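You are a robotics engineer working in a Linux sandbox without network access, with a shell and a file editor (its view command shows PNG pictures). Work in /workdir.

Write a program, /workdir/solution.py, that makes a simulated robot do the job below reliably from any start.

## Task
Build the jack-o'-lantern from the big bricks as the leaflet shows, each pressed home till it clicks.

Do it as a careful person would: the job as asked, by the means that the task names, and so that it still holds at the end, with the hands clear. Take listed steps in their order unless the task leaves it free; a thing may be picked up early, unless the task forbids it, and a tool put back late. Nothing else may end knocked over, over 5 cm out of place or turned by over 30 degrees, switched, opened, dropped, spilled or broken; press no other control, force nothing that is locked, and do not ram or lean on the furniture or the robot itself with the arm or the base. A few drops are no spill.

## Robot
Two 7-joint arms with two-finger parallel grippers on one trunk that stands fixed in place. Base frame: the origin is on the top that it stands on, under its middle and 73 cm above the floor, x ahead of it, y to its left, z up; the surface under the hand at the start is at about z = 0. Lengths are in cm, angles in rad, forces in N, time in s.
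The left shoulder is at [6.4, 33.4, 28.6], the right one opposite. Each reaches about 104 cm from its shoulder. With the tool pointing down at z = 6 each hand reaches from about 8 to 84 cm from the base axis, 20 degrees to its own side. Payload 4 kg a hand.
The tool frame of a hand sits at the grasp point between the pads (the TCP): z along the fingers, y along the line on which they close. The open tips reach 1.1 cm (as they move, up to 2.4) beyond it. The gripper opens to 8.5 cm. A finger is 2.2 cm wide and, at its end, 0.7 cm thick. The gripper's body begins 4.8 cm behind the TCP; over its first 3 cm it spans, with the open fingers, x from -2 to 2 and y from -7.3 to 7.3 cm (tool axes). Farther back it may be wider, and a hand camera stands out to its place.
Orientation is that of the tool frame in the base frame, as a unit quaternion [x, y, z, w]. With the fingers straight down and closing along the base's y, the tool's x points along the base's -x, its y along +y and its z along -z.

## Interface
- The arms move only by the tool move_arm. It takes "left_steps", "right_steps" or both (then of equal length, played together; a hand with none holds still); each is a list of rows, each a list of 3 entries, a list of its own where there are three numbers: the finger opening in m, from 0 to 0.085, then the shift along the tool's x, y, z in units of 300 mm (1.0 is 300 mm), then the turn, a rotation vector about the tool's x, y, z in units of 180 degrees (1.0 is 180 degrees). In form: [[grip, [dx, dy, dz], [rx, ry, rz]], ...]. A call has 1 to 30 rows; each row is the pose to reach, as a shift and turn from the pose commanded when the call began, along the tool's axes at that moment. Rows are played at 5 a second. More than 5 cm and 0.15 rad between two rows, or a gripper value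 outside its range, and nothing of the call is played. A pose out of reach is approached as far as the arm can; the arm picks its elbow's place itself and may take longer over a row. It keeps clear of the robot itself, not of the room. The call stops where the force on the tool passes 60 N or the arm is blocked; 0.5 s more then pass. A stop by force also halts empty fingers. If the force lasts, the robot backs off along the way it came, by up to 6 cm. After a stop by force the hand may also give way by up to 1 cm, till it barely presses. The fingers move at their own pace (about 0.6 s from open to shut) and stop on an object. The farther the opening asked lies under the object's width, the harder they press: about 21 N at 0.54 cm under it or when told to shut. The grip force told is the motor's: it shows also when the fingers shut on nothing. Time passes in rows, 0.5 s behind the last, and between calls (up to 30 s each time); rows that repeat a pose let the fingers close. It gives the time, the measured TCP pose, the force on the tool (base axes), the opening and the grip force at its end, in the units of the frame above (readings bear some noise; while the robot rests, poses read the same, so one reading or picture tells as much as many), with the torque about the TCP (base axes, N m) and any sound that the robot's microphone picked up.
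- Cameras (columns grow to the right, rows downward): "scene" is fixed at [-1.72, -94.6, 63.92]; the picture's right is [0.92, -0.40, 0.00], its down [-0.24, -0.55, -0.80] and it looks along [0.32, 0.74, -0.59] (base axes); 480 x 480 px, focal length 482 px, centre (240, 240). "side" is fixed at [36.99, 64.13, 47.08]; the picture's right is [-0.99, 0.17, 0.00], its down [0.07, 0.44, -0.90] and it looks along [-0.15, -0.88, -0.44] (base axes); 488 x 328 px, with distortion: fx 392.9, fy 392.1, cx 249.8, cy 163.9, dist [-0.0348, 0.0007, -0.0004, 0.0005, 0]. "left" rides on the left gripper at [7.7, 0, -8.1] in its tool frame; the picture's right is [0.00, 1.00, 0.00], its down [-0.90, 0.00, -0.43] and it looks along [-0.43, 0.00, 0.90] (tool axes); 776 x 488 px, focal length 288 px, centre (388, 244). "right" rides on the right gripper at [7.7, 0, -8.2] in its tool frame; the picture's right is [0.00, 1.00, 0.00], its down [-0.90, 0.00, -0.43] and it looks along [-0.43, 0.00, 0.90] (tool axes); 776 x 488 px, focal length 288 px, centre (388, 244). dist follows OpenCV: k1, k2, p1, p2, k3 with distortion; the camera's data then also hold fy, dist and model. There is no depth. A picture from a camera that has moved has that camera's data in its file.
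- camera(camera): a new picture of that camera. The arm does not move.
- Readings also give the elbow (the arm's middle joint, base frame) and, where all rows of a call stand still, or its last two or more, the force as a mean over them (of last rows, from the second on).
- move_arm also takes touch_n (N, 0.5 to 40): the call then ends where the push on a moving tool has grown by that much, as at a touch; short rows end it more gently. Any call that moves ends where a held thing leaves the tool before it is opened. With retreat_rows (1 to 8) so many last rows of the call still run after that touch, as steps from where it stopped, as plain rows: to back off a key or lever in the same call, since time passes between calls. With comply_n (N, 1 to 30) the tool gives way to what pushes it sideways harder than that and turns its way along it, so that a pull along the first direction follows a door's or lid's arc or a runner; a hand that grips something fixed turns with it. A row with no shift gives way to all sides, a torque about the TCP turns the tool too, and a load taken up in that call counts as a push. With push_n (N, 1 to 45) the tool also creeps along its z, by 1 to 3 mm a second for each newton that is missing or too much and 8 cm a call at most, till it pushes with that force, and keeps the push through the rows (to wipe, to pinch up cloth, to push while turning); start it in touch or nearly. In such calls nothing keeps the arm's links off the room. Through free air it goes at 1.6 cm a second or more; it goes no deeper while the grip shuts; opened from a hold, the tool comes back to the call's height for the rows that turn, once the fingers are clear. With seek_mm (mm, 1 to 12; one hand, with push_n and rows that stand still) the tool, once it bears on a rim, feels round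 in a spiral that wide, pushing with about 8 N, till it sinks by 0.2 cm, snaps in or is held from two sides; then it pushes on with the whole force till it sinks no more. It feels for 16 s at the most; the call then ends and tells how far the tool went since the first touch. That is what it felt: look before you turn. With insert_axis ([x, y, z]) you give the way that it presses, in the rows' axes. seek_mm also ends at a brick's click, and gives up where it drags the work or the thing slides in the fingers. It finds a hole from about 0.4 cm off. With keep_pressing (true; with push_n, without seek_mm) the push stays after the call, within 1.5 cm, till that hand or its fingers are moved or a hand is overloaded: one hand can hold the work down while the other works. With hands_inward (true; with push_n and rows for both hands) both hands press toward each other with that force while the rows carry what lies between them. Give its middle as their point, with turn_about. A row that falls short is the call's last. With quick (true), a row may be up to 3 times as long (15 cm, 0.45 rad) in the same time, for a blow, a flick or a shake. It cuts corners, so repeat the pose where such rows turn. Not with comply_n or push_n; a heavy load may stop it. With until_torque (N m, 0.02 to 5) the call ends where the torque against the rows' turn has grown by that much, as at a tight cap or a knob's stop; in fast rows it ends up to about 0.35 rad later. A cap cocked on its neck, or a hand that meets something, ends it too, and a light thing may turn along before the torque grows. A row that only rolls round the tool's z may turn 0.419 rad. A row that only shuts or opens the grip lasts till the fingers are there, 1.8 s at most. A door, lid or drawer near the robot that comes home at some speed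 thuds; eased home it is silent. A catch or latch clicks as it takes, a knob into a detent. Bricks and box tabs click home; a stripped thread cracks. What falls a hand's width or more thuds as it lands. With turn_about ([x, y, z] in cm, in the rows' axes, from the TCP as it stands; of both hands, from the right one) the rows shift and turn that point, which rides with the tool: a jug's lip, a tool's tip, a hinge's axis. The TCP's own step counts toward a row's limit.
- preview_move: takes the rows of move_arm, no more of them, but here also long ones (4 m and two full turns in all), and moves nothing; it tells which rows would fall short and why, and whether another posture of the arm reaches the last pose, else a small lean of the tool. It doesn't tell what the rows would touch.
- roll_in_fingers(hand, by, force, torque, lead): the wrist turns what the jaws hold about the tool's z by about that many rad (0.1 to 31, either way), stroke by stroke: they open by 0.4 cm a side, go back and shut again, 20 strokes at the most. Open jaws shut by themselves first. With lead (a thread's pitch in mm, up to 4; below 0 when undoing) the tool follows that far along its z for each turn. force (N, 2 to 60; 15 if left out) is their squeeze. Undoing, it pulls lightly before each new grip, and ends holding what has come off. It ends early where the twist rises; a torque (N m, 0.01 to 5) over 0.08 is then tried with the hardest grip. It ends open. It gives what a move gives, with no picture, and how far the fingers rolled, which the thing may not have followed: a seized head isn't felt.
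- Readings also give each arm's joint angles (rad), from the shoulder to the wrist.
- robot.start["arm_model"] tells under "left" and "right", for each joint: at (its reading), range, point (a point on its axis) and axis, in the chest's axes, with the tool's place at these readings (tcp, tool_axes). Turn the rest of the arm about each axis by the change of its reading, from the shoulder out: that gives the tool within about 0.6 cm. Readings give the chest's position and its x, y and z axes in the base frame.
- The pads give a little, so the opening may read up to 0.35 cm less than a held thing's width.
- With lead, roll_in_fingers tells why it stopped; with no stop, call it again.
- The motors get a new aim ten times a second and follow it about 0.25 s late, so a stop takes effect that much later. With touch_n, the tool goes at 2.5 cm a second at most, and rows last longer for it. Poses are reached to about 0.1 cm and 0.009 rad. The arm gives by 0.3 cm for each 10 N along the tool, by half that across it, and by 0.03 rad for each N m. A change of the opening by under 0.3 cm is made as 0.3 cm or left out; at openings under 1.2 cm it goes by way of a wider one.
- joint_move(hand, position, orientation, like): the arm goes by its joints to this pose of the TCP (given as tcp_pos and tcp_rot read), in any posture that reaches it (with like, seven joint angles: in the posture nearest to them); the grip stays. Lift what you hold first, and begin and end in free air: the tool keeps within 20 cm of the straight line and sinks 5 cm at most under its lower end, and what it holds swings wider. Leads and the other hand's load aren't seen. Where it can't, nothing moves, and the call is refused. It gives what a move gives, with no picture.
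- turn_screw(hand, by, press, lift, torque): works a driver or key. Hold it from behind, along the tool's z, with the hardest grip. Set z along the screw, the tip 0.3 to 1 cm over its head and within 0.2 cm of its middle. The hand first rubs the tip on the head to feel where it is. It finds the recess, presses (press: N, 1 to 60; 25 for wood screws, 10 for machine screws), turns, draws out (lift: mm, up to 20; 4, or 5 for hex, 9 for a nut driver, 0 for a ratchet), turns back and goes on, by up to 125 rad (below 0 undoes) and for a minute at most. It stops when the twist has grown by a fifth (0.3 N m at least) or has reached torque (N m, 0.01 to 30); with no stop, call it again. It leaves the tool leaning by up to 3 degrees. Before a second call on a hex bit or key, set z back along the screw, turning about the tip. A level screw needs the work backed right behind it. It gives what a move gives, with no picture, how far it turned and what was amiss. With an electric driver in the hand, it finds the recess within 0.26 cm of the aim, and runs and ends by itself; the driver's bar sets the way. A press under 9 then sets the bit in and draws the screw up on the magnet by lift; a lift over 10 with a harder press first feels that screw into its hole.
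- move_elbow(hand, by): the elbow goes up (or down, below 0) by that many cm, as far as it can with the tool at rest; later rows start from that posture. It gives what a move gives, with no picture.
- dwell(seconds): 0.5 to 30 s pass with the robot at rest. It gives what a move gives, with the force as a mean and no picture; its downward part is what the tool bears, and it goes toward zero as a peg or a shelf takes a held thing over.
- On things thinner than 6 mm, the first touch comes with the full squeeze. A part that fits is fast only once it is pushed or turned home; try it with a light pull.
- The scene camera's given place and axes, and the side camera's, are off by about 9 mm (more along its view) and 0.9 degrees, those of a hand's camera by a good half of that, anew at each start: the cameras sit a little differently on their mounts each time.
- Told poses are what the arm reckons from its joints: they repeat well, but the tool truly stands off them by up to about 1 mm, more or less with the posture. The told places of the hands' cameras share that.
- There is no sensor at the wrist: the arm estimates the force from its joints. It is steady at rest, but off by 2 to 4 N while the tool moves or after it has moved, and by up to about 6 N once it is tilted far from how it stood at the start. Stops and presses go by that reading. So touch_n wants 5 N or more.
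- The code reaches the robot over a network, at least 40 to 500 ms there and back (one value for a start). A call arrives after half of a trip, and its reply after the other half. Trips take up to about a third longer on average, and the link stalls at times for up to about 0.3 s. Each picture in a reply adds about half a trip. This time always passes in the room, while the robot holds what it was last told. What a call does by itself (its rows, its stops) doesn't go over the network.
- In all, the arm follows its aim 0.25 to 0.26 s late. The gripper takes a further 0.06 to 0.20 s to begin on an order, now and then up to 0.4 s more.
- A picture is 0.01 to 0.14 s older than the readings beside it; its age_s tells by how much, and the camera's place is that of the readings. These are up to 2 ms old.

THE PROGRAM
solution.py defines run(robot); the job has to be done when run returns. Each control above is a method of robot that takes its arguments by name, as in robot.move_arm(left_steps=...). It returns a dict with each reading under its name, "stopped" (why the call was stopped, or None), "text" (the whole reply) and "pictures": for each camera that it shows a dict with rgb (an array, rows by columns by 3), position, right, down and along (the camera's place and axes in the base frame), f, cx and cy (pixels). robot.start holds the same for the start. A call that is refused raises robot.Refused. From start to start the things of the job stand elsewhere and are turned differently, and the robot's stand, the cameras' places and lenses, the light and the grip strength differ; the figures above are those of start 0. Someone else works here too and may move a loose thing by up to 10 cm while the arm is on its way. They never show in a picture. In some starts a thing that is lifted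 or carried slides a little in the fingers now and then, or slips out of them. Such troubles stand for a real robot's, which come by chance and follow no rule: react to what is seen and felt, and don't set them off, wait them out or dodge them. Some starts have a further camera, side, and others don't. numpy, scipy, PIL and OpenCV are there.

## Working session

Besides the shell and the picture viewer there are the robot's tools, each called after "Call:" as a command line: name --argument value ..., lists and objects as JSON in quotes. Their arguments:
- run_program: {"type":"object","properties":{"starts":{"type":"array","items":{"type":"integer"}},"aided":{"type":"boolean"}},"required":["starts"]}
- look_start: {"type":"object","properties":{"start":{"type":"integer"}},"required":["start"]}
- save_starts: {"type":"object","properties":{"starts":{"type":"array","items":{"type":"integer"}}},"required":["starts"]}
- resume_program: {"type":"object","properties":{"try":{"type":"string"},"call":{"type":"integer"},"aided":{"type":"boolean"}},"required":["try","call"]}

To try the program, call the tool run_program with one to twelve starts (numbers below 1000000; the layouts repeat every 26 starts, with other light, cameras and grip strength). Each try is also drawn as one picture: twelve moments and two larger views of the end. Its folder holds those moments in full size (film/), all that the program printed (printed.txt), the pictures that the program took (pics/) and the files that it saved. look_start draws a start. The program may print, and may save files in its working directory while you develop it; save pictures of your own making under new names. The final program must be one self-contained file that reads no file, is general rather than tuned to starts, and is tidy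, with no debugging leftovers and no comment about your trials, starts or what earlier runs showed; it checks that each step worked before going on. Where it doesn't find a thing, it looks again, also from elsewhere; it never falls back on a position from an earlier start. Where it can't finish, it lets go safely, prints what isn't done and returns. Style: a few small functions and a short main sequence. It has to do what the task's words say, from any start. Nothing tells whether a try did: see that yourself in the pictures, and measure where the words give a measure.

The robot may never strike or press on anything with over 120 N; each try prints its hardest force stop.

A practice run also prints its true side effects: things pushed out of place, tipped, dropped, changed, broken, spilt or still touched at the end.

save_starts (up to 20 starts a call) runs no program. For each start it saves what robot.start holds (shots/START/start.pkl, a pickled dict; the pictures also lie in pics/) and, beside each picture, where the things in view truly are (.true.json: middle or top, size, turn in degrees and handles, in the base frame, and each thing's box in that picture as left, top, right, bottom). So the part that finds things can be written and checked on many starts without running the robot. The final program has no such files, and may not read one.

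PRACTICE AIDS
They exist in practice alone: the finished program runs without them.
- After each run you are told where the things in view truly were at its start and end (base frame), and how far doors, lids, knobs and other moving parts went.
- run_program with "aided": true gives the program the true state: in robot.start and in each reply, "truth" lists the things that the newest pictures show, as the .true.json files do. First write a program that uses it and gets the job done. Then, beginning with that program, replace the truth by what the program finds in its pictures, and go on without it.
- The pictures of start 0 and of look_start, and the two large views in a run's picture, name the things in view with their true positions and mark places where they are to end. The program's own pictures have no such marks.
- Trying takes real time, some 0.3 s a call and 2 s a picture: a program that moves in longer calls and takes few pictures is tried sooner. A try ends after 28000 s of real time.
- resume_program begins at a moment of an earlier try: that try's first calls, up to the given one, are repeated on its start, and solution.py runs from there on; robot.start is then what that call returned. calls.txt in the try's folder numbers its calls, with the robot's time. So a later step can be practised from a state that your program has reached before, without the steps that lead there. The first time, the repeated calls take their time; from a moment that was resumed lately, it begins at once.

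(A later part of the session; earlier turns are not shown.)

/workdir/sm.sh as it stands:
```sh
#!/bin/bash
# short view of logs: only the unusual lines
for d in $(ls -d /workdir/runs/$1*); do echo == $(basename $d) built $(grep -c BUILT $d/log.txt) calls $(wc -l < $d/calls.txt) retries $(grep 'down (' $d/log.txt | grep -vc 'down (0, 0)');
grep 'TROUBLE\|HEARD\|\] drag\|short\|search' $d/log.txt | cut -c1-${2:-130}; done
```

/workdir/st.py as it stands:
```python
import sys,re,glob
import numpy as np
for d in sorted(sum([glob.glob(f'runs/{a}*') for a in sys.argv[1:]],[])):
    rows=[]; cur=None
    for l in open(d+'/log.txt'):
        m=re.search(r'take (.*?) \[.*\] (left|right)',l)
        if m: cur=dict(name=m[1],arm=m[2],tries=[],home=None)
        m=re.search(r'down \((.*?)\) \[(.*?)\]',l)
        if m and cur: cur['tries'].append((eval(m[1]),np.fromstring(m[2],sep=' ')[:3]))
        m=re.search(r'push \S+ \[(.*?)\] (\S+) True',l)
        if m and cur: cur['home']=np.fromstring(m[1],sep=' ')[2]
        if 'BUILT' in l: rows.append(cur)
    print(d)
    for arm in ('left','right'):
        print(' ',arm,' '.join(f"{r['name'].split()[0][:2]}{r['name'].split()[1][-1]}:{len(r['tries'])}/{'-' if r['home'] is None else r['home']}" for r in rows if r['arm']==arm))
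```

```bash
cd /workdir; ./sm.sh 030 330; python st.py 030
```

```text
== 030_start131 built 19 calls 534 retries 4
[289] TROUBLE the black 2x2 has slid in the fingers [ 31.2 -20.6  11.1]
== 030_start132 built 16 calls 744 retries 2
[54] drag [4. 0. 0.] 1 right [24.8  3.7  3.9] tilt 0 cost 0.0
[491]   short left_joint angles: [0.344, 0.436, -0.719, 1.939, 0.36, 0.902, 1.431] | stopped in row 3 (left hand): the held thing left the tool; the commanded pose is now the measured one aim [29.8  4.1 17.7] strain [0, 0] tilt 0
[491] TROUBLE the left hand did not get through: stopped in row 3 (left hand): the held thing left the tool; the commanded pose is now the measured one [29.7  4.2 16.5]
[540] TROUBLE the green 2x3 plate is no longer where it was [37.2  0.  10.6]
[549] TROUBLE the green 2x3 plate is no longer where it was [32.  -2.4 10.5]
[557] TROUBLE the green 2x3 plate is no longer where it was [26.7 14.6  8.4]
[629] TROUBLE the green 2x3 plate is no longer where it was [37.2 -0.  10.6]
[666] TROUBLE the green 2x3 plate is no longer where it was [37.1  0.  10.5]
[703] TROUBLE the green 2x3 plate is no longer where it was [37.2 -0.  10.6]
[740] TROUBLE the green 2x3 plate is no longer where it was [37.2  0.1 10.6]
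== 030_start134 built 19 calls 562 retries 3
[54] drag [6. 0. 0.] 1 right [22.7 10.9  3.9] tilt 0 cost 0.0
== 030_start135 built 19 calls 582 retries 9
[236] TROUBLE the jaws did not close on the orange 2x3 [27.6 -8.7  3.9]
== 030_start136 built 19 calls 598 retries 8
[54] drag [4. 0. 0.] 1 right [24.6  4.8  3.9] tilt 0 cost 0.0
[316] TROUBLE the orange 2x2 did not go onto the studs [28.6  4.4 11.1]
[358] HEARD heard: pop
== 030_start137 built 19 calls 509 retries 4
[59] TROUBLE the green 2x3 plate is no longer where it was [22.5  7.1  9.3]
[396] HEARD heard: click, pop
[475] TROUBLE the brown tile has slid in the fingers [25.2 -2.8 17. ]
runs/030_start131
  left or3:1/0.03 bl2:1/-0.03 or1:1/- or1:1/0.02 or4:1/- br2:1/-0.0
  right or3:1/- bl4:1/- or2:2/0.01 or2:1/0.05 ye2:1/0.02 or3:1/- or3:1/- or2:2/0.04 bl2:3/- ore:1/0.07 ore:1/-0.0 gr3:1/- bre:1/0.1
runs/030_start132
  left or3:1/- or3:1/- bl4:1/- or2:1/-0.01 or2:2/0.0 ye2:1/-0.03 or3:1/0.03 or1:1/0.09 or4:1/- ore:1/0.07
  right or3:1/- or2:1/0.04 bl2:1/0.08 bl2:1/0.08 or1:2/0.13 ore:1/0.08
runs/030_start134
  left or3:1/- or3:1/- bl4:1/- or2:1/-0.02 or2:2/-0.03 or2:1/0.05 bl2:1/0.05 or1:1/0.03 or4:1/- ore:1/0.03 gr3:2/- br2:1/0.06 bre:1/0.02
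  right ye2:1/0.04 or3:1/- or3:1/0.0 bl2:1/- or1:2/0.09 ore:1/0.01
runs/030_start135
  left or3:1/-0.03 bl4:1/- or2:1/-0.05 ye2:1/0.04 or3:1/- bl2:1/0.11 or1:1/-0.0 or1:4/0.14 or4:1/- ore:2/0.38 ore:1/0.03 gr3:2/-
  right or3:1/- or2:2/-0.02 or3:2/- or2:2/0.06 bl2:1/0.04 br2:2/0.1 bre:1/0.06
runs/030_start136
  left or3:1/- or3:1/-0.01 bl4:1/- or2:1/-0.02 or2:1/0.13 ye2:1/-0.04 or3:1/- bl2:1/- or1:1/- or4:1/- ore:1/0.02 br2:2/0.07
  right or3:1/- or2:1/0.07 bl2:2/0.03 or1:1/- ore:1/- gr3:1/- bre:1/0.0
runs/030_start137
  left or3:3/0.06 bl4:1/- or2:1/0.02 or2:1/-0.01 ye2:1/-0.01 or3:1/- or2:1/0.04 bl2:1/0.01 or1:1/0.0 ore:1/0.02 gr3:2/0.06 br2:1/0.07 bre:1/0.05
  right or3:1/-0.05 or3:1/- bl2:1/0.03 or1:2/0.14 or4:1/- ore:1/-
```

```bash
cd /workdir
cp -r src keep/src_030; awk -F'[][]' '$2>=268 && $2<=400' runs/030_start136/log.txt | grep -v 'push 11' | cut -c1-120; echo; awk -F'[][]' '$2>=378 && $2<=402' runs/030_start137/log.txt | cut -c1-120
```

```text
[269]   hold [ 0.    0.05  0.01 -0.06 -0.34  0.07] 0.84 73 3.17
[269]   site [ 0.02  0.03 -0.05 -0.26  0.27 -0.02] 0.9 538
[270]   down (0, 0) [-0.01  0.   -0.35 -0.1  -0.   -0.06] 6.9 False
[272]   push 17 [ 0.02  0.   -0.34 -0.17 -0.25 -0.17] 13.8 False
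[274]   hold [-0.02 -0.05  0.    0.11  0.41  0.02] 0.81 77 3.17
[274]   site [ 0.   -0.02 -0.04 -0.27  0.27  0.01] 0.9 534
[275]   down (-0.06, 0) [ 0.05 -0.11 -0.37 -0.32  0.27 -0.17] 8.7 False
[277]   push 17 [ 0.05 -0.12 -0.37 -0.45  0.36 -0.04] 17.7 False
[280]   hold [ 0.    0.01 -0.    0.   -0.32 -0.  ] 0.91 86 3.17
[280]   site [-0.02 -0.   -0.02 -0.25  0.37 -0.  ] 0.89 534
[281]   down (0.06, 0) [ 0.11  0.03 -0.32 -0.03 -0.32 -0.04] 7.3 False
[283]   push 17 [ 0.11  0.02 -0.32 -0.03 -0.32 -0.04] 18.5 False
[286]   hold [ 0.   -0.04  0.01  0.01  0.13  0.07] 0.87 78 3.17
[286]   site [ 0.01 -0.01 -0.05 -0.27  0.29 -0.02] 0.93 545
[287]   down (0, 0.06) [ 0.03 -0.03 -0.37  0.05 -0.09  0.32] 7.7 False
[289]   push 17 [ 0.03 -0.03 -0.37  0.05 -0.09  0.32] 16.7 False
[292]   hold [-0.01  0.    0.02 -0.04 -0.16  0.01] 0.89 79 3.17
[292]   site [ 0.03  0.03 -0.05 -0.25  0.26  0.02] 0.89 528
[293]   down (0, -0.06) [ 0.05 -0.06 -0.39 -0.04 -0.03  0.33] 6.2 False
[295]   push 17 [ 0.06 -0.08 -0.38 -0.06  0.09  0.44] 17.3 False
[298]   hold [ 0.01  0.06 -0.02 -0.06  0.17 -0.04] 0.87 83 3.17
[298]   site [-0.02  0.01 -0.02 -0.28  0.28  0.01] 0.9 542
[299]   down (-0.12, 0) [-0.01 -0.07 -0.34  0.09  0.26 -0.09] 9.0 False
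[301]   push 17 [-0.01 -0.08 -0.34 -0.03  0.24 -0.07] 18.0 False
[304]   hold [-0.   -0.02 -0.02  0.05 -0.18 -0.05] 0.89 85 3.17
[304]   site [-0.    0.04 -0.02 -0.22  0.35 -0.13] 0.89 532
[305]   down (0.12, 0) [ 0.08 -0.02 -0.33  0.15 -0.34 -0.28] 6.9 False
[307]   push 17 [ 0.08 -0.02 -0.33  0.15 -0.34 -0.15] 15.4 False
[310]   hold [ 0.    0.01 -0.01 -0.01  0.03 -0.04] 0.87 83 3.17
[310]   site [-0.    0.01 -0.06 -0.23  0.24  0.03] 0.91 533
[311]   down (0, 0) [ 0.01 -0.03 -0.35  0.18 -0.31  0.47] 6.2 False
[313]   push 17 [ 0.02 -0.04 -0.35  0.2  -0.43  0.47] 17.1 False
[316]   hold [-0.02 -0.01 -0.05  0.05 -0.13  0.01] 0.89 85 3.17
[316]   site [-0.01 -0.01 -0.06 -0.24  0.31  0.01] 0.92 539
[316] TROUBLE the orange 2x2 did not go onto the studs [28.6  4.4 11.1]
[319]   hold [ 0.06  0.05  0.07 -0.04 -0.23 -0.06] 0.89 77 3.17
[321]   hold [0.05 0.   0.04 0.16 0.23 0.02] 0.97 83 3.17
[323]   hold [-0.03  0.02 -0.09 -0.05 -0.38  0.07] 0.91 79 3.17
[324]   set down [24.1  19.52  0.75] 0 False
[328] take orange 2x2 [24.1 19.6  1.9] right  tilt 0 lean 0 cost 0.1
[333]   hold [ 0.01  0.08 -0.02 -0.15 -0.23  0.07] 0.93 80 3.17
[335]   hold [-0.05 -0.07 -0.05  0.03 -0.16  0.11] 0.81 77 3.17
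[335]   site [-0.   -0.02 -0.03 -0.24  0.35  0.05] 0.93 557
[338]   hold [ 0.03  0.01 -0.   -0.04 -0.    0.03] 0.85 81 3.17
[338]   site [ 0.03  0.02 -0.03 -0.22  0.32 -0.01] 0.91 550
[339]   down (0, 0) [-0.02  0.02 -0.27  0.01  0.12  0.23] 5.5 False
[341]   push 17 [-0.01 -0.02  0.07  0.03  0.01  0.23] 15.9 True
[344] BUILT 9
[346] take black 2x2 [37.  18.3  1.9] right  tilt 0 lean 0 cost 0.1
[351]   hold [ 0.06 -0.02 -0.03 -0.12  0.34  0.16] 0.78 74 3.17
[353]   hold [ 0.04  0.   -0.03  0.05 -0.26  0.12] 0.84 80 3.17
[353]   site [-0.14 -0.05 -0.05 -0.26  0.35 -0.22] 0.9 457
[356]   hold [ 0.02  0.02  0.03 -0.04  0.04  0.03] 0.78 74 3.17
[356]   site [ 0.04  0.02 -0.01 -0.27  0.28  0.  ] 0.9 462
[357]   down (0, 0) [ 0.01 -0.04 -0.35  0.04 -0.01 -0.09] 6.6 False
[358] HEARD heard: pop
[359]   push 17 [ 0.02 -0.04 -0.33 -0.03 -0.25  0.02] 17.2 False
[362]   hold [-0.    0.   -0.    0.07 -0.44 -0.02] 0.73 69 3.17
[362]   site [-0.    0.   -0.04 -0.3   0.34 -0.02] 0.87 452
[363]   down (-0.06, 0) [ 0.02 -0.02 -0.28 -0.09  0.3  -0.09] 4.9 False
[365]   push 17 [ 0.04 -0.03  0.03 -0.19  0.17 -0.09] 17.4 True
[368] BUILT 10
[373] take black 2x2 [43.9 36.9  1.9] left  tilt 0 lean 0 cost 0.1
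[378]   hold [ 0.02  0.01 -0.12  0.05  0.03  0.01] 0.8 76 3.17
[380]   hold [ 0.02  0.01  0.02 -0.02 -0.5   0.  ] 0.75 71 3.17
[380]   site [-0.09 -0.12 -0.   -0.25  0.21  0.23] 0.95 578
[383]   hold [ 0.11 -0.   -0.06 -0.01 -0.74  0.02] 0.63 60 3.17
[383]   site [-0.01  0.    0.01 -0.24  0.13 -0.05] 0.94 500
[384]   down (0, 0) [ 0.05  0.04 -0.23 -0.03 -0.13 -0.11] 2.5 False
[386]   push 17 [ 0.05  0.03  0.09  0.02 -0.35 -0.11] 17.0 False
[389]   hold [-0.    0.01  0.03 -0.04 -2.2  -0.07] 0.56 53 3.17
[389]   site [ 0.05 -0.15  0.29 -0.66 -0.84 -0.21] 0.39 204
[389]   came along
[395]   press 14.0 [ 0.08  0.07  0.02 -0.28  0.09 -0.21] 14.4 True
[397] BUILT 11
[399] take orange 2x1 [34.9 33.   1.9] left  tilt 0 lean 0 cost 0.8

[378]   press 26.5 [ 0.01 -0.02  0.05 -0.28 -0.12 -0.25] 26.5 True
[380] BUILT 14
[382] take orange slope [34.1  8.   1.9] right  tilt 0 lean 0 cost 0.1
[387]   hold [ 0.02  0.09 -0.03 -0.02 -0.11  0.07] 0.78 59 3.16
[389]   hold [ 0.04 -0.05 -0.    0.15  0.66  0.07] 0.79 61 3.16
[389]   site [-0.08  0.03  0.04 -0.   -0.15  0.32] 0.81 447
[392]   hold [-0.01 -0.02 -0.01  0.06  0.02  0.05] 0.74 63 3.16
[392]   site [ 0.01 -0.01  0.04  0.01 -0.09  0.04] 0.81 398
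[393]   down (0, 0) [-0.02  0.   -0.3  -0.13 -0.01  0.09] 4.4 False
[394]   push 11 [-0.01  0.02 -0.15 -0.29 -0.01  0.09] 8.9 False
[395]   push 17 [-0.03  0.01  0.01  0.03 -0.   -0.07] 17.8 False
[396] HEARD heard: click, pop
[398]   hold [ 0.07 -0.01  0.01  0.04 -0.25  0.1 ] 0.69 59 3.16
[398]   site [ 0.14  0.05  0.56  0.02 -0.04  0.06] 0.48 234
[398]   came along
[401] BUILT 15
```

```bash
cd /workdir; ls; wc -l src/*.py
```

```text
col.py
cropm.py
dbg.py
dv.py
exp.py
exp2.py
keep
lib_dev.py
mk.sh
mont.py
off.py
ol.py
pics
runs
shots
sm.sh
solution.py
src
st.py
start0
t1.py
t10.py
t11.py
t12.py
t13.py
t14.py
t15.py
t16.py
t2.py
t20.py
t21.py
t22.py
t23.py
t3.py
t4.py
t5.py
t6.py
t7.py
t8.py
t9.py
tmp
tools_montage.py
tools_truth.py
  153 src/a_shapes.py
  116 src/b_vision.py
  212 src/c_arm.py
  309 src/d_room.py
  246 src/e_plan.py
  383 src/f_job.py
 1419 total
```

```bash
cd /workdir; cat src/a_shapes.py src/b_vision.py
```

```text
"""Builds the leaflet's jack-o'-lantern from the big bricks, guided by the two hand cameras.

Lengths are in cm, angles in degrees, poses are 4x4 matrices in the base frame.
"""
import contextlib
import itertools
from collections import namedtuple

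import cv2
import numpy as np
from scipy.optimize import least_squares
from scipy.spatial import ConvexHull, cKDTree
from scipy.spatial.transform import Rotation

PITCH, BRICK, PLATE = 1.6, 1.92, 0.64
STUD_HEIGHT, STUD_RADIUS, HOLE_RADIUS = 0.43, 0.47, 0.28
MAT_TOP = 0.9
AROUND = np.array([(np.cos(t), np.sin(t), 0) for t in np.arange(8) * np.pi / 4])


# ---------------------------------------------------------------- poses

def pose(xyz=(0, 0, 0), turn=(0, 0, 0)):
    """The pose with this position and this rotation vector."""
    T = np.eye(4)
    T[:3, :3] = Rotation.from_rotvec(np.array(turn, float), degrees=True).as_matrix()
    T[:3, 3] = xyz
    return T


def turn_of(T):
    return Rotation.from_matrix(T[:3, :3]).as_rotvec(degrees=True)


def twist_of(T):
    return np.concatenate([T[:3, 3], turn_of(T)])


def near(a, b, distance, angle):
    off = twist_of(inv(a) @ b)
    return norm(off[:3]) < distance and norm(off[3:]) < angle


def moved(T, points):
    return points @ T[:3, :3].T + T[:3, 3]


def heading(vector):
    return np.degrees(np.arctan2(vector[1], vector[0]))


def lean_of(T):
    """How far the pose's z axis is off the vertical."""
    return np.degrees(np.arccos(np.clip(T[2, 2], -1, 1)))


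def wrapped(angle):
    return (angle + 180) % 360 - 180


def lattice(*axes):
    return np.stack(np.meshgrid(*axes, indexing="ij"), -1).reshape(-1, len(axes))


inv, norm = np.linalg.inv, np.linalg.norm


# ---------------------------------------------------------------- parts

class Shape:
    """A convex prism along y with studs; its origin is the middle of its underside."""

    def __init__(self, name, colour, cols, rows, height, top="studs"):
        self.name, self.colour, self.height, self.top = name, colour, height, top
        self.half = a, b = np.array([cols, rows]) * PITCH / 2 - 0.03
        crest = [(a, 0.7), (0, height)] if top == "slope" else [(a, height)]
        profile = [(-a, 0), (a, 0), *crest, (-a, height)]
        near, far = (np.array([(x, y, z) for x, z in profile]) for y in (-b, b))
        self.planes = np.unique(ConvexHull([*near, *far]).equations.round(6), axis=0)
        stud_cols = {"studs": cols, "slope": 1, "smooth": 0}[top]
        self.studs = [np.array([(i - (cols - 1) / 2) * PITCH, (j - (rows - 1) / 2) * PITCH, height + STUD_HEIGHT])
                      for i in range(stud_cols) for j in range(rows)]
        self.outline = np.vstack([near, far, *(stud + STUD_RADIUS * AROUND for stud in self.studs)])
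        self.middle, self.extent = np.array([0, 0, height / 2]), np.array([a, b, height / 2])
        self.turns = 1 if top == "slope" else 4 if cols == rows else 2

        # Edge samples: point, direction, and whether it lies on the rim of a stud's hole.
        samples = []
        for p, q in [*zip(near, far), *zip(near, np.roll(near, 1, 0)), *zip(far, np.roll(far, 1, 0))]:
            count = max(1, round(norm(q - p) / 0.3))
            samples += [(*(p + (q - p) * (k + 0.5) / count), *(q - p) / norm(q - p), 0) for k in range(count)]
        samples += [(*(stud + HOLE_RADIUS * r), -r[1], r[0], 0, 1) for stud in self.studs for r in AROUND]
        self.edges = np.array(samples)


Body = namedtuple("Body", "shape pose")

BASE = Shape("base plate", "green", 10, 6, PLATE)
ORANGE_1, ORANGE_2, ORANGE_3, ORANGE_4 = (Shape(f"orange 2x{n}", "orange", n, 2, BRICK) for n in (1, 2, 3, 4))
BLACK_2, BLACK_4 = (Shape(f"black 2x{n}", "black", n, 2, BRICK) for n in (2, 4))
YELLOW = Shape("yellow 2x2", "yellow", 2, 2, BRICK)
SLOPE = Shape("orange slope", "orange", 2, 2, BRICK, "slope")
LEAF = Shape("green 2x3 plate", "green", 3, 2, PLATE)
STALK = Shape("brown 2x2", "brown", 2, 2, BRICK)
TILE = Shape("brown tile", "brown", 2, 2, PLATE, "smooth")

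# The leaflet, step by step: each part with its middle, in studs from the middle of the base plate.
COURSES = [
    [(ORANGE_3, -1.5), (ORANGE_3, 1.5)],
    [(BLACK_4, 0), (ORANGE_2, -3), (ORANGE_2, 3)],
    [(YELLOW, 0), (ORANGE_3, -2.5), (ORANGE_3, 2.5)],
    [(ORANGE_2, 0), (BLACK_2, -2), (BLACK_2, 2), (ORANGE_1, -3.5), (ORANGE_1, 3.5)],
    [(ORANGE_4, 0), (SLOPE, -3), (SLOPE, 3)],
    [(LEAF, -0.5)],
    [(STALK, 0)],
    [(TILE, 0)],
]
LEVELS = PLATE + np.cumsum([0] + [course[0][0].height for course in COURSES])
SEATS = [Body(shape, pose((at * PITCH, 0, level), (0, 0, 180 * (shape is SLOPE and at < 0))))
         for course, level in zip(COURSES, LEVELS) for shape, at in course]
KINDS = list(dict.fromkeys(seat.shape for seat in SEATS))


def placed(bodies, T):
    return [Body(shape, T @ at) for shape, at in bodies]


def middle_of(body):
    return moved(body.pose, body.shape.middle)


def edge_points(bodies):
    return np.vstack([np.empty((0, 3))] + [moved(at, shape.edges[:, :3]) for shape, at in bodies])


def studs_under(seat):
    studs = [moved(inv(seat.pose) @ at, stud) for shape, at in (Body(BASE, np.eye(4)), *SEATS) for stud in shape.studs]
    return int((abs(np.array(studs) - (0, 0, STUD_HEIGHT)) < (*seat.shape.half, 0.1)).all(1).sum())


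def hidden(points, eye, solids):
    """Which points are hidden from the eye by any of the solids, each given as (planes, pose)."""
    out = np.zeros(len(points), bool)
    for planes, T in solids:
        back = inv(T)
        local = moved(back, points)
        height = local @ planes[:, :3].T + planes[:, 3] + 0.015
        rate = (moved(back, eye) - local) @ planes[:, :3].T + 1e-12
        cross = -height / rate
        enter = np.where(rate < 0, cross, 0).max(1).clip(0)
        leave = np.where(rate > 0, cross, 1).min(1)
        out |= enter < leave
    return out


# ---------------------------------------------------------------- pictures

class View:
    """A picture with the pose of its camera and the solids that block parts of it."""

    def __init__(self, picture, mount, blockers=()):
        self.told = np.eye(4)
        self.told[:3] = np.column_stack([picture[key] for key in ("right", "down", "along", "position")])
        self.told[:3, :3] = Rotation.from_matrix(self.told[:3, :3]).as_matrix()
        self.remount(mount)
        self.f, self.centre = picture["f"], np.array([picture["cx"], picture["cy"]]) - 0.5
        self.rgb = cv2.GaussianBlur(picture["rgb"].astype(np.float32), (0, 0), 0.7)
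        self.linear = cv2.GaussianBlur((picture["rgb"].astype(np.float32) / 255 + 0.04) ** 2.3, (0, 0), 0.7)
        self.blockers = list(blockers)

        # Against the picture's own grey and as logarithms: red over green, green over blue, and green.
        log = np.log(self.rgb + 4)
        neutral = (np.ptp(log, axis=2) < 0.5) & (self.rgb[..., 1] > 50)
        red, green, blue = np.moveaxis(log - np.median(log[neutral] if neutral.any() else log[0], axis=0), 2, 0)
        self.warm, self.deep, self.light = red - green, green - blue, green

    def remount(self, mount):
        self.pose = self.told @ mount
        self.eye = self.pose[:3, 3]

    def colour_masks(self):
        warm, red = self.warm, self.warm + self.light
        glare = (warm > 0.12) & (warm > self.deep + 0.08) & (red > 0.15)
        masks = {("green",): warm < -0.35,
                 ("orange",): (warm > 0.8) | (warm > 0.45) & (red > -0.3) | glare,
                 ("yellow",): (warm > 0.1) & (warm < 0.45) & (self.deep > 1.1) & (red > -0.5),
                 ("black", "brown"): (warm > -0.35) & (warm < 0.8) & np.where(warm > 0.35, red < -0.3, self.light < -1.15)}
        return {colours: cv2.morphologyEx(mask.astype(np.uint8), cv2.MORPH_OPEN, np.ones((3, 3))) > 0
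                for colours, mask in masks.items()}

    def project(self, points):
        local = (points - self.eye) @ self.pose[:3, :3]
        return self.centre + self.f * local[..., :2] / local[..., 2:].clip(0.1)

    def scale_at(self, point):
        """Pixels per cm at this point."""
        return self.f / max((point - self.eye) @ self.pose[:3, 2], 1)

    def on_level(self, pixels, z):
        """Where the rays through these pixels meet the height z."""
        flat = (np.asarray(pixels, float) - self.centre) / self.f
        rays = flat @ self.pose[:3, :2].T + self.pose[:3, 2]
        return self.eye + rays * (z - self.eye[2]) / np.minimum(rays[..., 2:], -0.05)

    def sample(self, pixels):
        return cv2.remap(self.linear, pixels.astype(np.float32), None, cv2.INTER_LINEAR, borderMode=cv2.BORDER_REPLICATE)

    def shows(self, points, margin=4, solids=()):
        pixels = self.project(points)
        inside = ((pixels > margin) & (pixels < np.array(self.rgb.shape[1::-1]) - margin)).all(1)
        return inside & ~hidden(points, self.eye, [*self.blockers, *solids])

    def edges_near(self, points, directions, is_rim, reach):
        """Looks across each model edge: how far the picture's edge is (px), its contrast, and px per cm of shift."""
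        pixels = self.project(points)
        along = self.project(points + 0.01 * directions) - pixels
        across = np.column_stack([along[:, 1], -along[:, 0]]) / norm(along, axis=1, keepdims=True).clip(1e-9)
        steps = np.arange(-reach - 1.5, reach + 1.6, 0.5)
        profile = self.sample(pixels[:, None] + steps[:, None] * across[:, None])
        change = profile[:, 2:] - profile[:, :-2]
        contrast = 3.5 * norm(change / profile[:, 1:-1] ** 0.78, axis=2)[:, 1:-1]
        contrast[is_rim[:, None] & (change.sum(2)[:, 1:-1] > 0)] = 0

        # An edge is located in linear light, where blur does not shift it toward its dark side.
        slope = norm(change, axis=2)
        left, mid, right = slope[:, :-2], slope[:, 1:-1], slope[:, 2:]
        contrast[(mid < left) | (mid <= right)] = 0
        best = np.arange(len(points)), (contrast * np.exp(-0.5 * (steps[2:-2] / reach) ** 2)).argmax(1)
        bend = np.minimum(left[best] + right[best] - 2 * mid[best], -1e-9)
        offset = steps[2:-2][best[1]] + 0.25 * np.clip((left[best] - right[best]) / bend, -1, 1)
        gain = np.column_stack([((self.project(points + 0.01 * axis) - pixels) * across).sum(1) for axis in np.eye(3)])
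        return offset, contrast[best], gain * 100


Fit = namedtuple("Fit", "pose found missing share")


def fit(bodies, guess, views, leeway):
    """Moves a rigid group of bodies until its edges lie on the pictures' edges.

    leeway says how far each of the six coordinates, in the group's axes, may be off the guess.
    found and missing count the visible edge samples with and without a match.
    """
    points = edge_points(bodies)
    directions = np.vstack([shape.edges[:, 3:6] @ at[:3, :3].T for shape, at in bodies])
    is_rim = np.concatenate([shape.edges[:, 6] > 0 for shape, _ in bodies])
    stiffness, T = np.diag(1 / np.square(np.array(leeway, float))), guess
    scale = max(view.scale_at(guess[:3, 3]) for view in views)
    for stage, reach in enumerate(np.maximum((0.4 * scale, 0.25 * scale, 0.12 * scale, 0), (4, 3, 2, 1.5))):
        solids = [(shape.planes, at) for shape, at in placed(bodies, T)]
        shown = [view.shows(moved(T, points), solids=solids) & ~(is_rim & (stage == 0)) for view in views]
        for _ in range(3):
            normal, pull = stiffness.copy(), -stiffness @ twist_of(inv(guess) @ T)
            found = missing = 0
            for view, use in zip(views, shown):
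                if not use.any():
                    continue
                offset, contrast, gain = view.edges_near(moved(T, points[use]), directions[use] @ T[:3, :3].T,
                                                         is_rim[use], reach)
                gain = gain @ T[:3, :3]
                rows = np.hstack([gain, np.radians(np.cross(points[use], gain))])
                weight = contrast ** 2 / (contrast ** 2 + 0.5 ** 2) / (1 + (2 * offset / reach) ** 2) / reach ** 2
                normal += rows.T @ (rows * weight[:, None])
                pull += rows.T @ (offset * weight)
                matched = (np.abs(offset) < 1) & (contrast > 0.35)
                found, missing = found + matched.sum(), missing + (~matched).sum()
            step = np.linalg.solve(normal, pull)
            T = T @ pose(step[:3], step[3:])
    return Fit(T, found, missing, found / (found + missing + 1))
```

```bash
cd /workdir; cat src/c_arm.py
```

```text
# ---------------------------------------------------------------- hands and arms

UPPER_ARM, FOREARM, HAND = 42.1, 31.4, 31.0
DOWN = pose(turn=(180, 0, 0))
WIDE, SPARE, SQUEEZE, APPROACH = 8.5, 1.1, 1.2, 5.5
GIVE = 0.06  # cm for each N along the tool
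MARGINS = np.array([0.1, 0.1, 0.2, 0.2, 0.4, 0.4, 0.5, 0.5, 0.5, 0.8, 0.8])


class Blocked(Exception):
    """A move or a step did not go as planned; the job may go on in another way."""


class Stuck(Exception):
    """The job cannot go on."""


def tip_depth(opening):
    """How far the fingertips reach beyond the TCP."""
    return np.interp(opening, (0, 2, 3.2, 4.6, 5.7, 7, WIDE), (2.42, 2.42, 2.34, 2.14, 1.9, 1.58, 1.1))


def hand_boxes(opening):
    """Boxes (low corner, high corner) round the hand: tips, fingers and links in pairs, then palm, wrist, camera."""
    y, tip = opening / 2, tip_depth(opening)
    pairs = [(1.1, y + 0.8, tip - 1.2, tip), (1.2, y + 1.8, tip - 4, tip - 1.2),
             (2, y + 3.2, tip - 6, tip - 4), (2, 5.3 + y / 2, -8.5, tip - 6)]
    boxes = [((-x, min(s * y, s * out), back), (x, max(s * y, s * out), front))
             for x, out, back, front in pairs for s in (-1, 1)]
    return np.array(boxes + [((-2, -4.7, -8.5), (2, 4.7, -4.8)), ((-5.6, -4.7, -35), (4.7, 4.7, -8)),
                             ((0, -3.5, -18), (9.7, 3.5, -8))])


def box_planes(box):
    return np.column_stack([np.vstack([-np.eye(3), np.eye(3)]), np.concatenate([box[0], -box[1]])])


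def box_corners(boxes):
    return np.array([list(itertools.product(*zip(*box))) for box in boxes])


def gaps(tcp, boxes, points):
    """The distance from each of the hand's boxes to the nearest point."""
    local = moved(inv(tcp), points[norm(points[:, :2] - tcp[:2, 3], axis=1) < 32])
    outside = np.maximum(boxes[:, :1] - local, local - boxes[:, 1:]).clip(0)
    return norm(outside, axis=2).min(1, initial=99)


def tool_at(xyz, yaw, tilt=(0, 0, 0)):
    """The tool pointing down with its camera toward yaw, then tilted."""
    return pose(xyz, tilt) @ pose(turn=(0, 0, yaw)) @ DOWN


def yaw_and_tilt(tcp):
    axis = np.cross(tcp[:3, 2], (0, 0, 1))
    tilt = axis / max(norm(axis), 1e-9) * (180 - lean_of(tcp))
    return heading((pose(turn=-tilt) @ tcp)[:3, 0]), tilt


def raised(T, height):
    return pose((0, 0, height)) @ T


def backed(tcp, distance):
    return tcp @ pose((0, 0, -distance))


class Arm:
    def __init__(self, robot, side):
        self.robot, self.side, self.sign = robot, side, 1 if side == "left" else -1
        self.shoulder = np.add(robot.start["chest position"], robot.start["arm_model"][side]["point"][1])
        self.posts = [np.zeros(2)] + [np.array(model["point"][0][:2]) for model in robot.start["arm_model"].values()]
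        self.mount = np.eye(4)
        self.grip = WIDE
        self.load = None
        self.sure = self.clicked = False
        self.barred = []
        self.read(robot.start)
        self.aim = self.tcp

    def read(self, reply):
        turn = Rotation.from_quat(reply[f"{self.side}_tcp_rot"]).as_rotvec(degrees=True)
        self.tcp = pose(reply[f"{self.side}_tcp_pos"], turn)
        self.opening = reply[f"{self.side}_gripper_width"]
        self.force = -np.dot(reply[f"{self.side}_ft_force"], self.tcp[:3, 2])
        self.clicked |= "click" in reply["text"]
        self.wrist_roll = -self.sign * np.degrees(reply[f"{self.side}_joint angles"][6])
        return reply

    def rows(self, path):
        back = inv(self.aim)
        return [[self.grip / 100, list(twist[:3] / 30), list(twist[3:] / 180)]
                for twist in (twist_of(back @ T) for T in path)]

    def play(self, path, **options):
        """Plays one row for each pose. Rows count from the commanded pose, round which the measured one scatters."""
        reply = self.read(self.robot.move_arm(**{f"{self.side}_steps": self.rows(path)}, **options))
        off = twist_of(inv(path[-1]) @ self.tcp)
        self.aim = path[-1] @ pose(0.3 * off[:3], 0.3 * off[3:]) if near(path[-1], self.tcp, 0.15, 1) else self.tcp
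        return reply

    def steps(self, path, stride=4.5):
        """The path in steps that are short enough for one row each."""
        out = []
        for a, b in zip([self.aim, *path], path):
            shift, turn = b[:3, 3] - a[:3, 3], turn_of(b @ inv(a))
            count = int(max(norm(shift) / stride, norm(turn) / 8)) + 1
            for part in np.arange(1, count + 1) / count:
                out.append(pose(turn=turn * part) @ a)
                out[-1][:3, 3] = a[:3, 3] + shift * part
        return out

    def follow(self, path, stride=4.5):
        """Moves along a path through free air."""
        steps = self.steps(path, stride)
        while steps:
            chunk = list(itertools.takewhile(lambda T: norm(turn_of(inv(self.tcp) @ T)) < 170, steps[:28]))
            reply = self.play(chunk)
            steps = steps[len(chunk):]
            if not reply["stopped"] and not near(self.tcp, chunk[-1], 0.3, 1.5):
                reply = self.play(self.steps(chunk[-1:])[:28])
            if reply["stopped"] or not near(self.tcp, chunk[-1], 1, 3):
                log('  short', ' | '.join(l for l in reply['text'].split('\n') if 'short' in l or 'joint angles' in l and self.side in l or 'stopped' in l)[:400], 'aim', chunk[-1][:3, 3].round(1), 'strain', [round(self.strain(T), 1) for T in chunk[::4] + chunk[-1:]], 'tilt', round(180 - lean_of(chunk[-1]))) #dbg
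                self.barred.append(path[-1])
                raise Blocked(f"the {self.side} hand did not get through: {reply['stopped'] or 'out of reach'}")

    def feel(self, goal, force=5):
        """Moves slowly to the goal; tells whether a touch ended the move."""
        return bool(self.play(self.steps([goal], 0.25), touch_n=force)["stopped"])

    def jaws(self, opening):
        self.grip = float(np.clip(opening, 0, WIDE))
        self.read(self.robot.move_arm(**{f"{self.side}_steps": self.rows([self.aim])}))

    def push(self, force):
        self.play([self.aim] * 4, push_n=force)
        self.aim = backed(self.tcp, -GIVE * max(self.force, 0))

    def boxes(self):
        """The boxes round the hand and round what it holds."""
        if self.load is None:
            return hand_boxes(self.opening)
        outline = moved(self.load.pose, self.load.shape.outline)
        return np.array([*hand_boxes(self.opening), (outline.min(0), outline.max(0))])

    def look(self):
        """Takes a picture; what the hand holds is found in it again and then masked like the fingers."""
        picture = self.robot.camera(camera=self.side)["pictures"][self.side]
        view = View(picture, self.mount, [(box_planes(box), self.tcp) for box in hand_boxes(self.opening)[:-2]])
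        if self.load:
            self.find_load(view)
            view.blockers.append((self.load.shape.planes, self.tcp @ self.load.pose))
        return view

    def lost_load(self):
        return self.opening < self.grip + SQUEEZE / 2

    def find_load(self, view):
        shape, hold = self.load
        across = abs(hold[1, :3]) > 0.7
        leeway = [*np.where(across, 0.1, 0.3), *np.where(across, 4, 0.7)]
        best = None
        for x, z, pitch in itertools.product((0, 0.5, -0.5), (0, 0.5, -0.5, 1), (0, 12, -12, 25, -25)):
            guess = self.tcp @ pose((x, 0, z + 1.8), (0, pitch, 0)) @ pose((0, 0, -1.8)) @ hold
            result = fit([Body(shape, np.eye(4))], guess, [view], leeway)
            if best is None or result.found - result.missing > best.found - best.missing + 8:
                best = result
            if best.share > 0.8:
                break
        self.sure = best.share > 0.45
        log('  hold', twist_of(inv(self.tcp @ hold) @ best.pose).round(2), round(best.share, 2), best.found, self.opening) #dbg
        if self.sure:
            self.load = Body(shape, inv(self.tcp) @ best.pose)

    def span(self, tcp):
        """From the shoulder to the wrist."""
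        return backed(tcp, HAND)[:3, 3] - self.shoulder

    def strain(self, tcp):
        """0 for an easy posture, up to about 1 near the joints' limits, infinite beyond them."""
        span, z = self.span(tcp), tcp[:3, 2]
        length = norm(span)
        if not 26.5 < length < 72.3 or any(near(barred, tcp, 2.5, 12) for barred in self.barred):
            return np.inf
        up = np.array([0, 0, 1]) - span * span[2] / length ** 2
        out = (UPPER_ARM ** 2 - FOREARM ** 2 + length ** 2) / (2 * length)
        forearm = (span * (1 - out / length) - up / norm(up) * np.sqrt(UPPER_ARM ** 2 - out ** 2)) / FOREARM
        bend = np.degrees(np.arccos(forearm @ z))
        outward = forearm - z * (forearm @ z)
        roll = abs(heading(outward @ tcp[:3, :2]))
        if not 10 < bend < 110 or roll > 160 or np.cross(span, (0, 0, 1)) @ np.cross(z, forearm) < 0:
            return np.inf
        return max(0, (32 - length) / 6, (length - 67) / 5, (26 - bend) / 16, (bend - 95) / 15, (roll - 125) / 35)

    def sweep(self, goal):
        """Poses from here to the goal that turn the way the wrist can and swing wide of the robot's posts."""
        ends = []
        for tcp, roll in ((self.tcp, self.wrist_roll), (goal, 0)):
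            yaw, tilt = yaw_and_tilt(tcp)
            near = heading(self.span(tcp)) + roll
            ends.append(np.array([*tcp[:3, 3], *tilt, near + wrapped(yaw - near)]))
        change = ends[1] - ends[0]
        count = int(max(norm(change[:3]) / 3.5, norm(change[3:]) / 7.5)) + 1
        path = [tool_at(state[:3], state[6], state[3:6]) for state in np.linspace(*ends, count + 1)]
        for post, back, radius in [(post, 8, 20) for post in self.posts] + [(self.shoulder[:2], HAND, 31)]:
            offsets = [backed(tcp, back)[:2, 3] - post for tcp in path]
            for k, offset in enumerate(offsets):
                least = min(radius, norm(offsets[0]) + 2 * k, norm(offsets[-1]) + 2 * (count - k))
                path[k][:2, 3] += offset * max(0, least / norm(offset) - 1)
        return path
```

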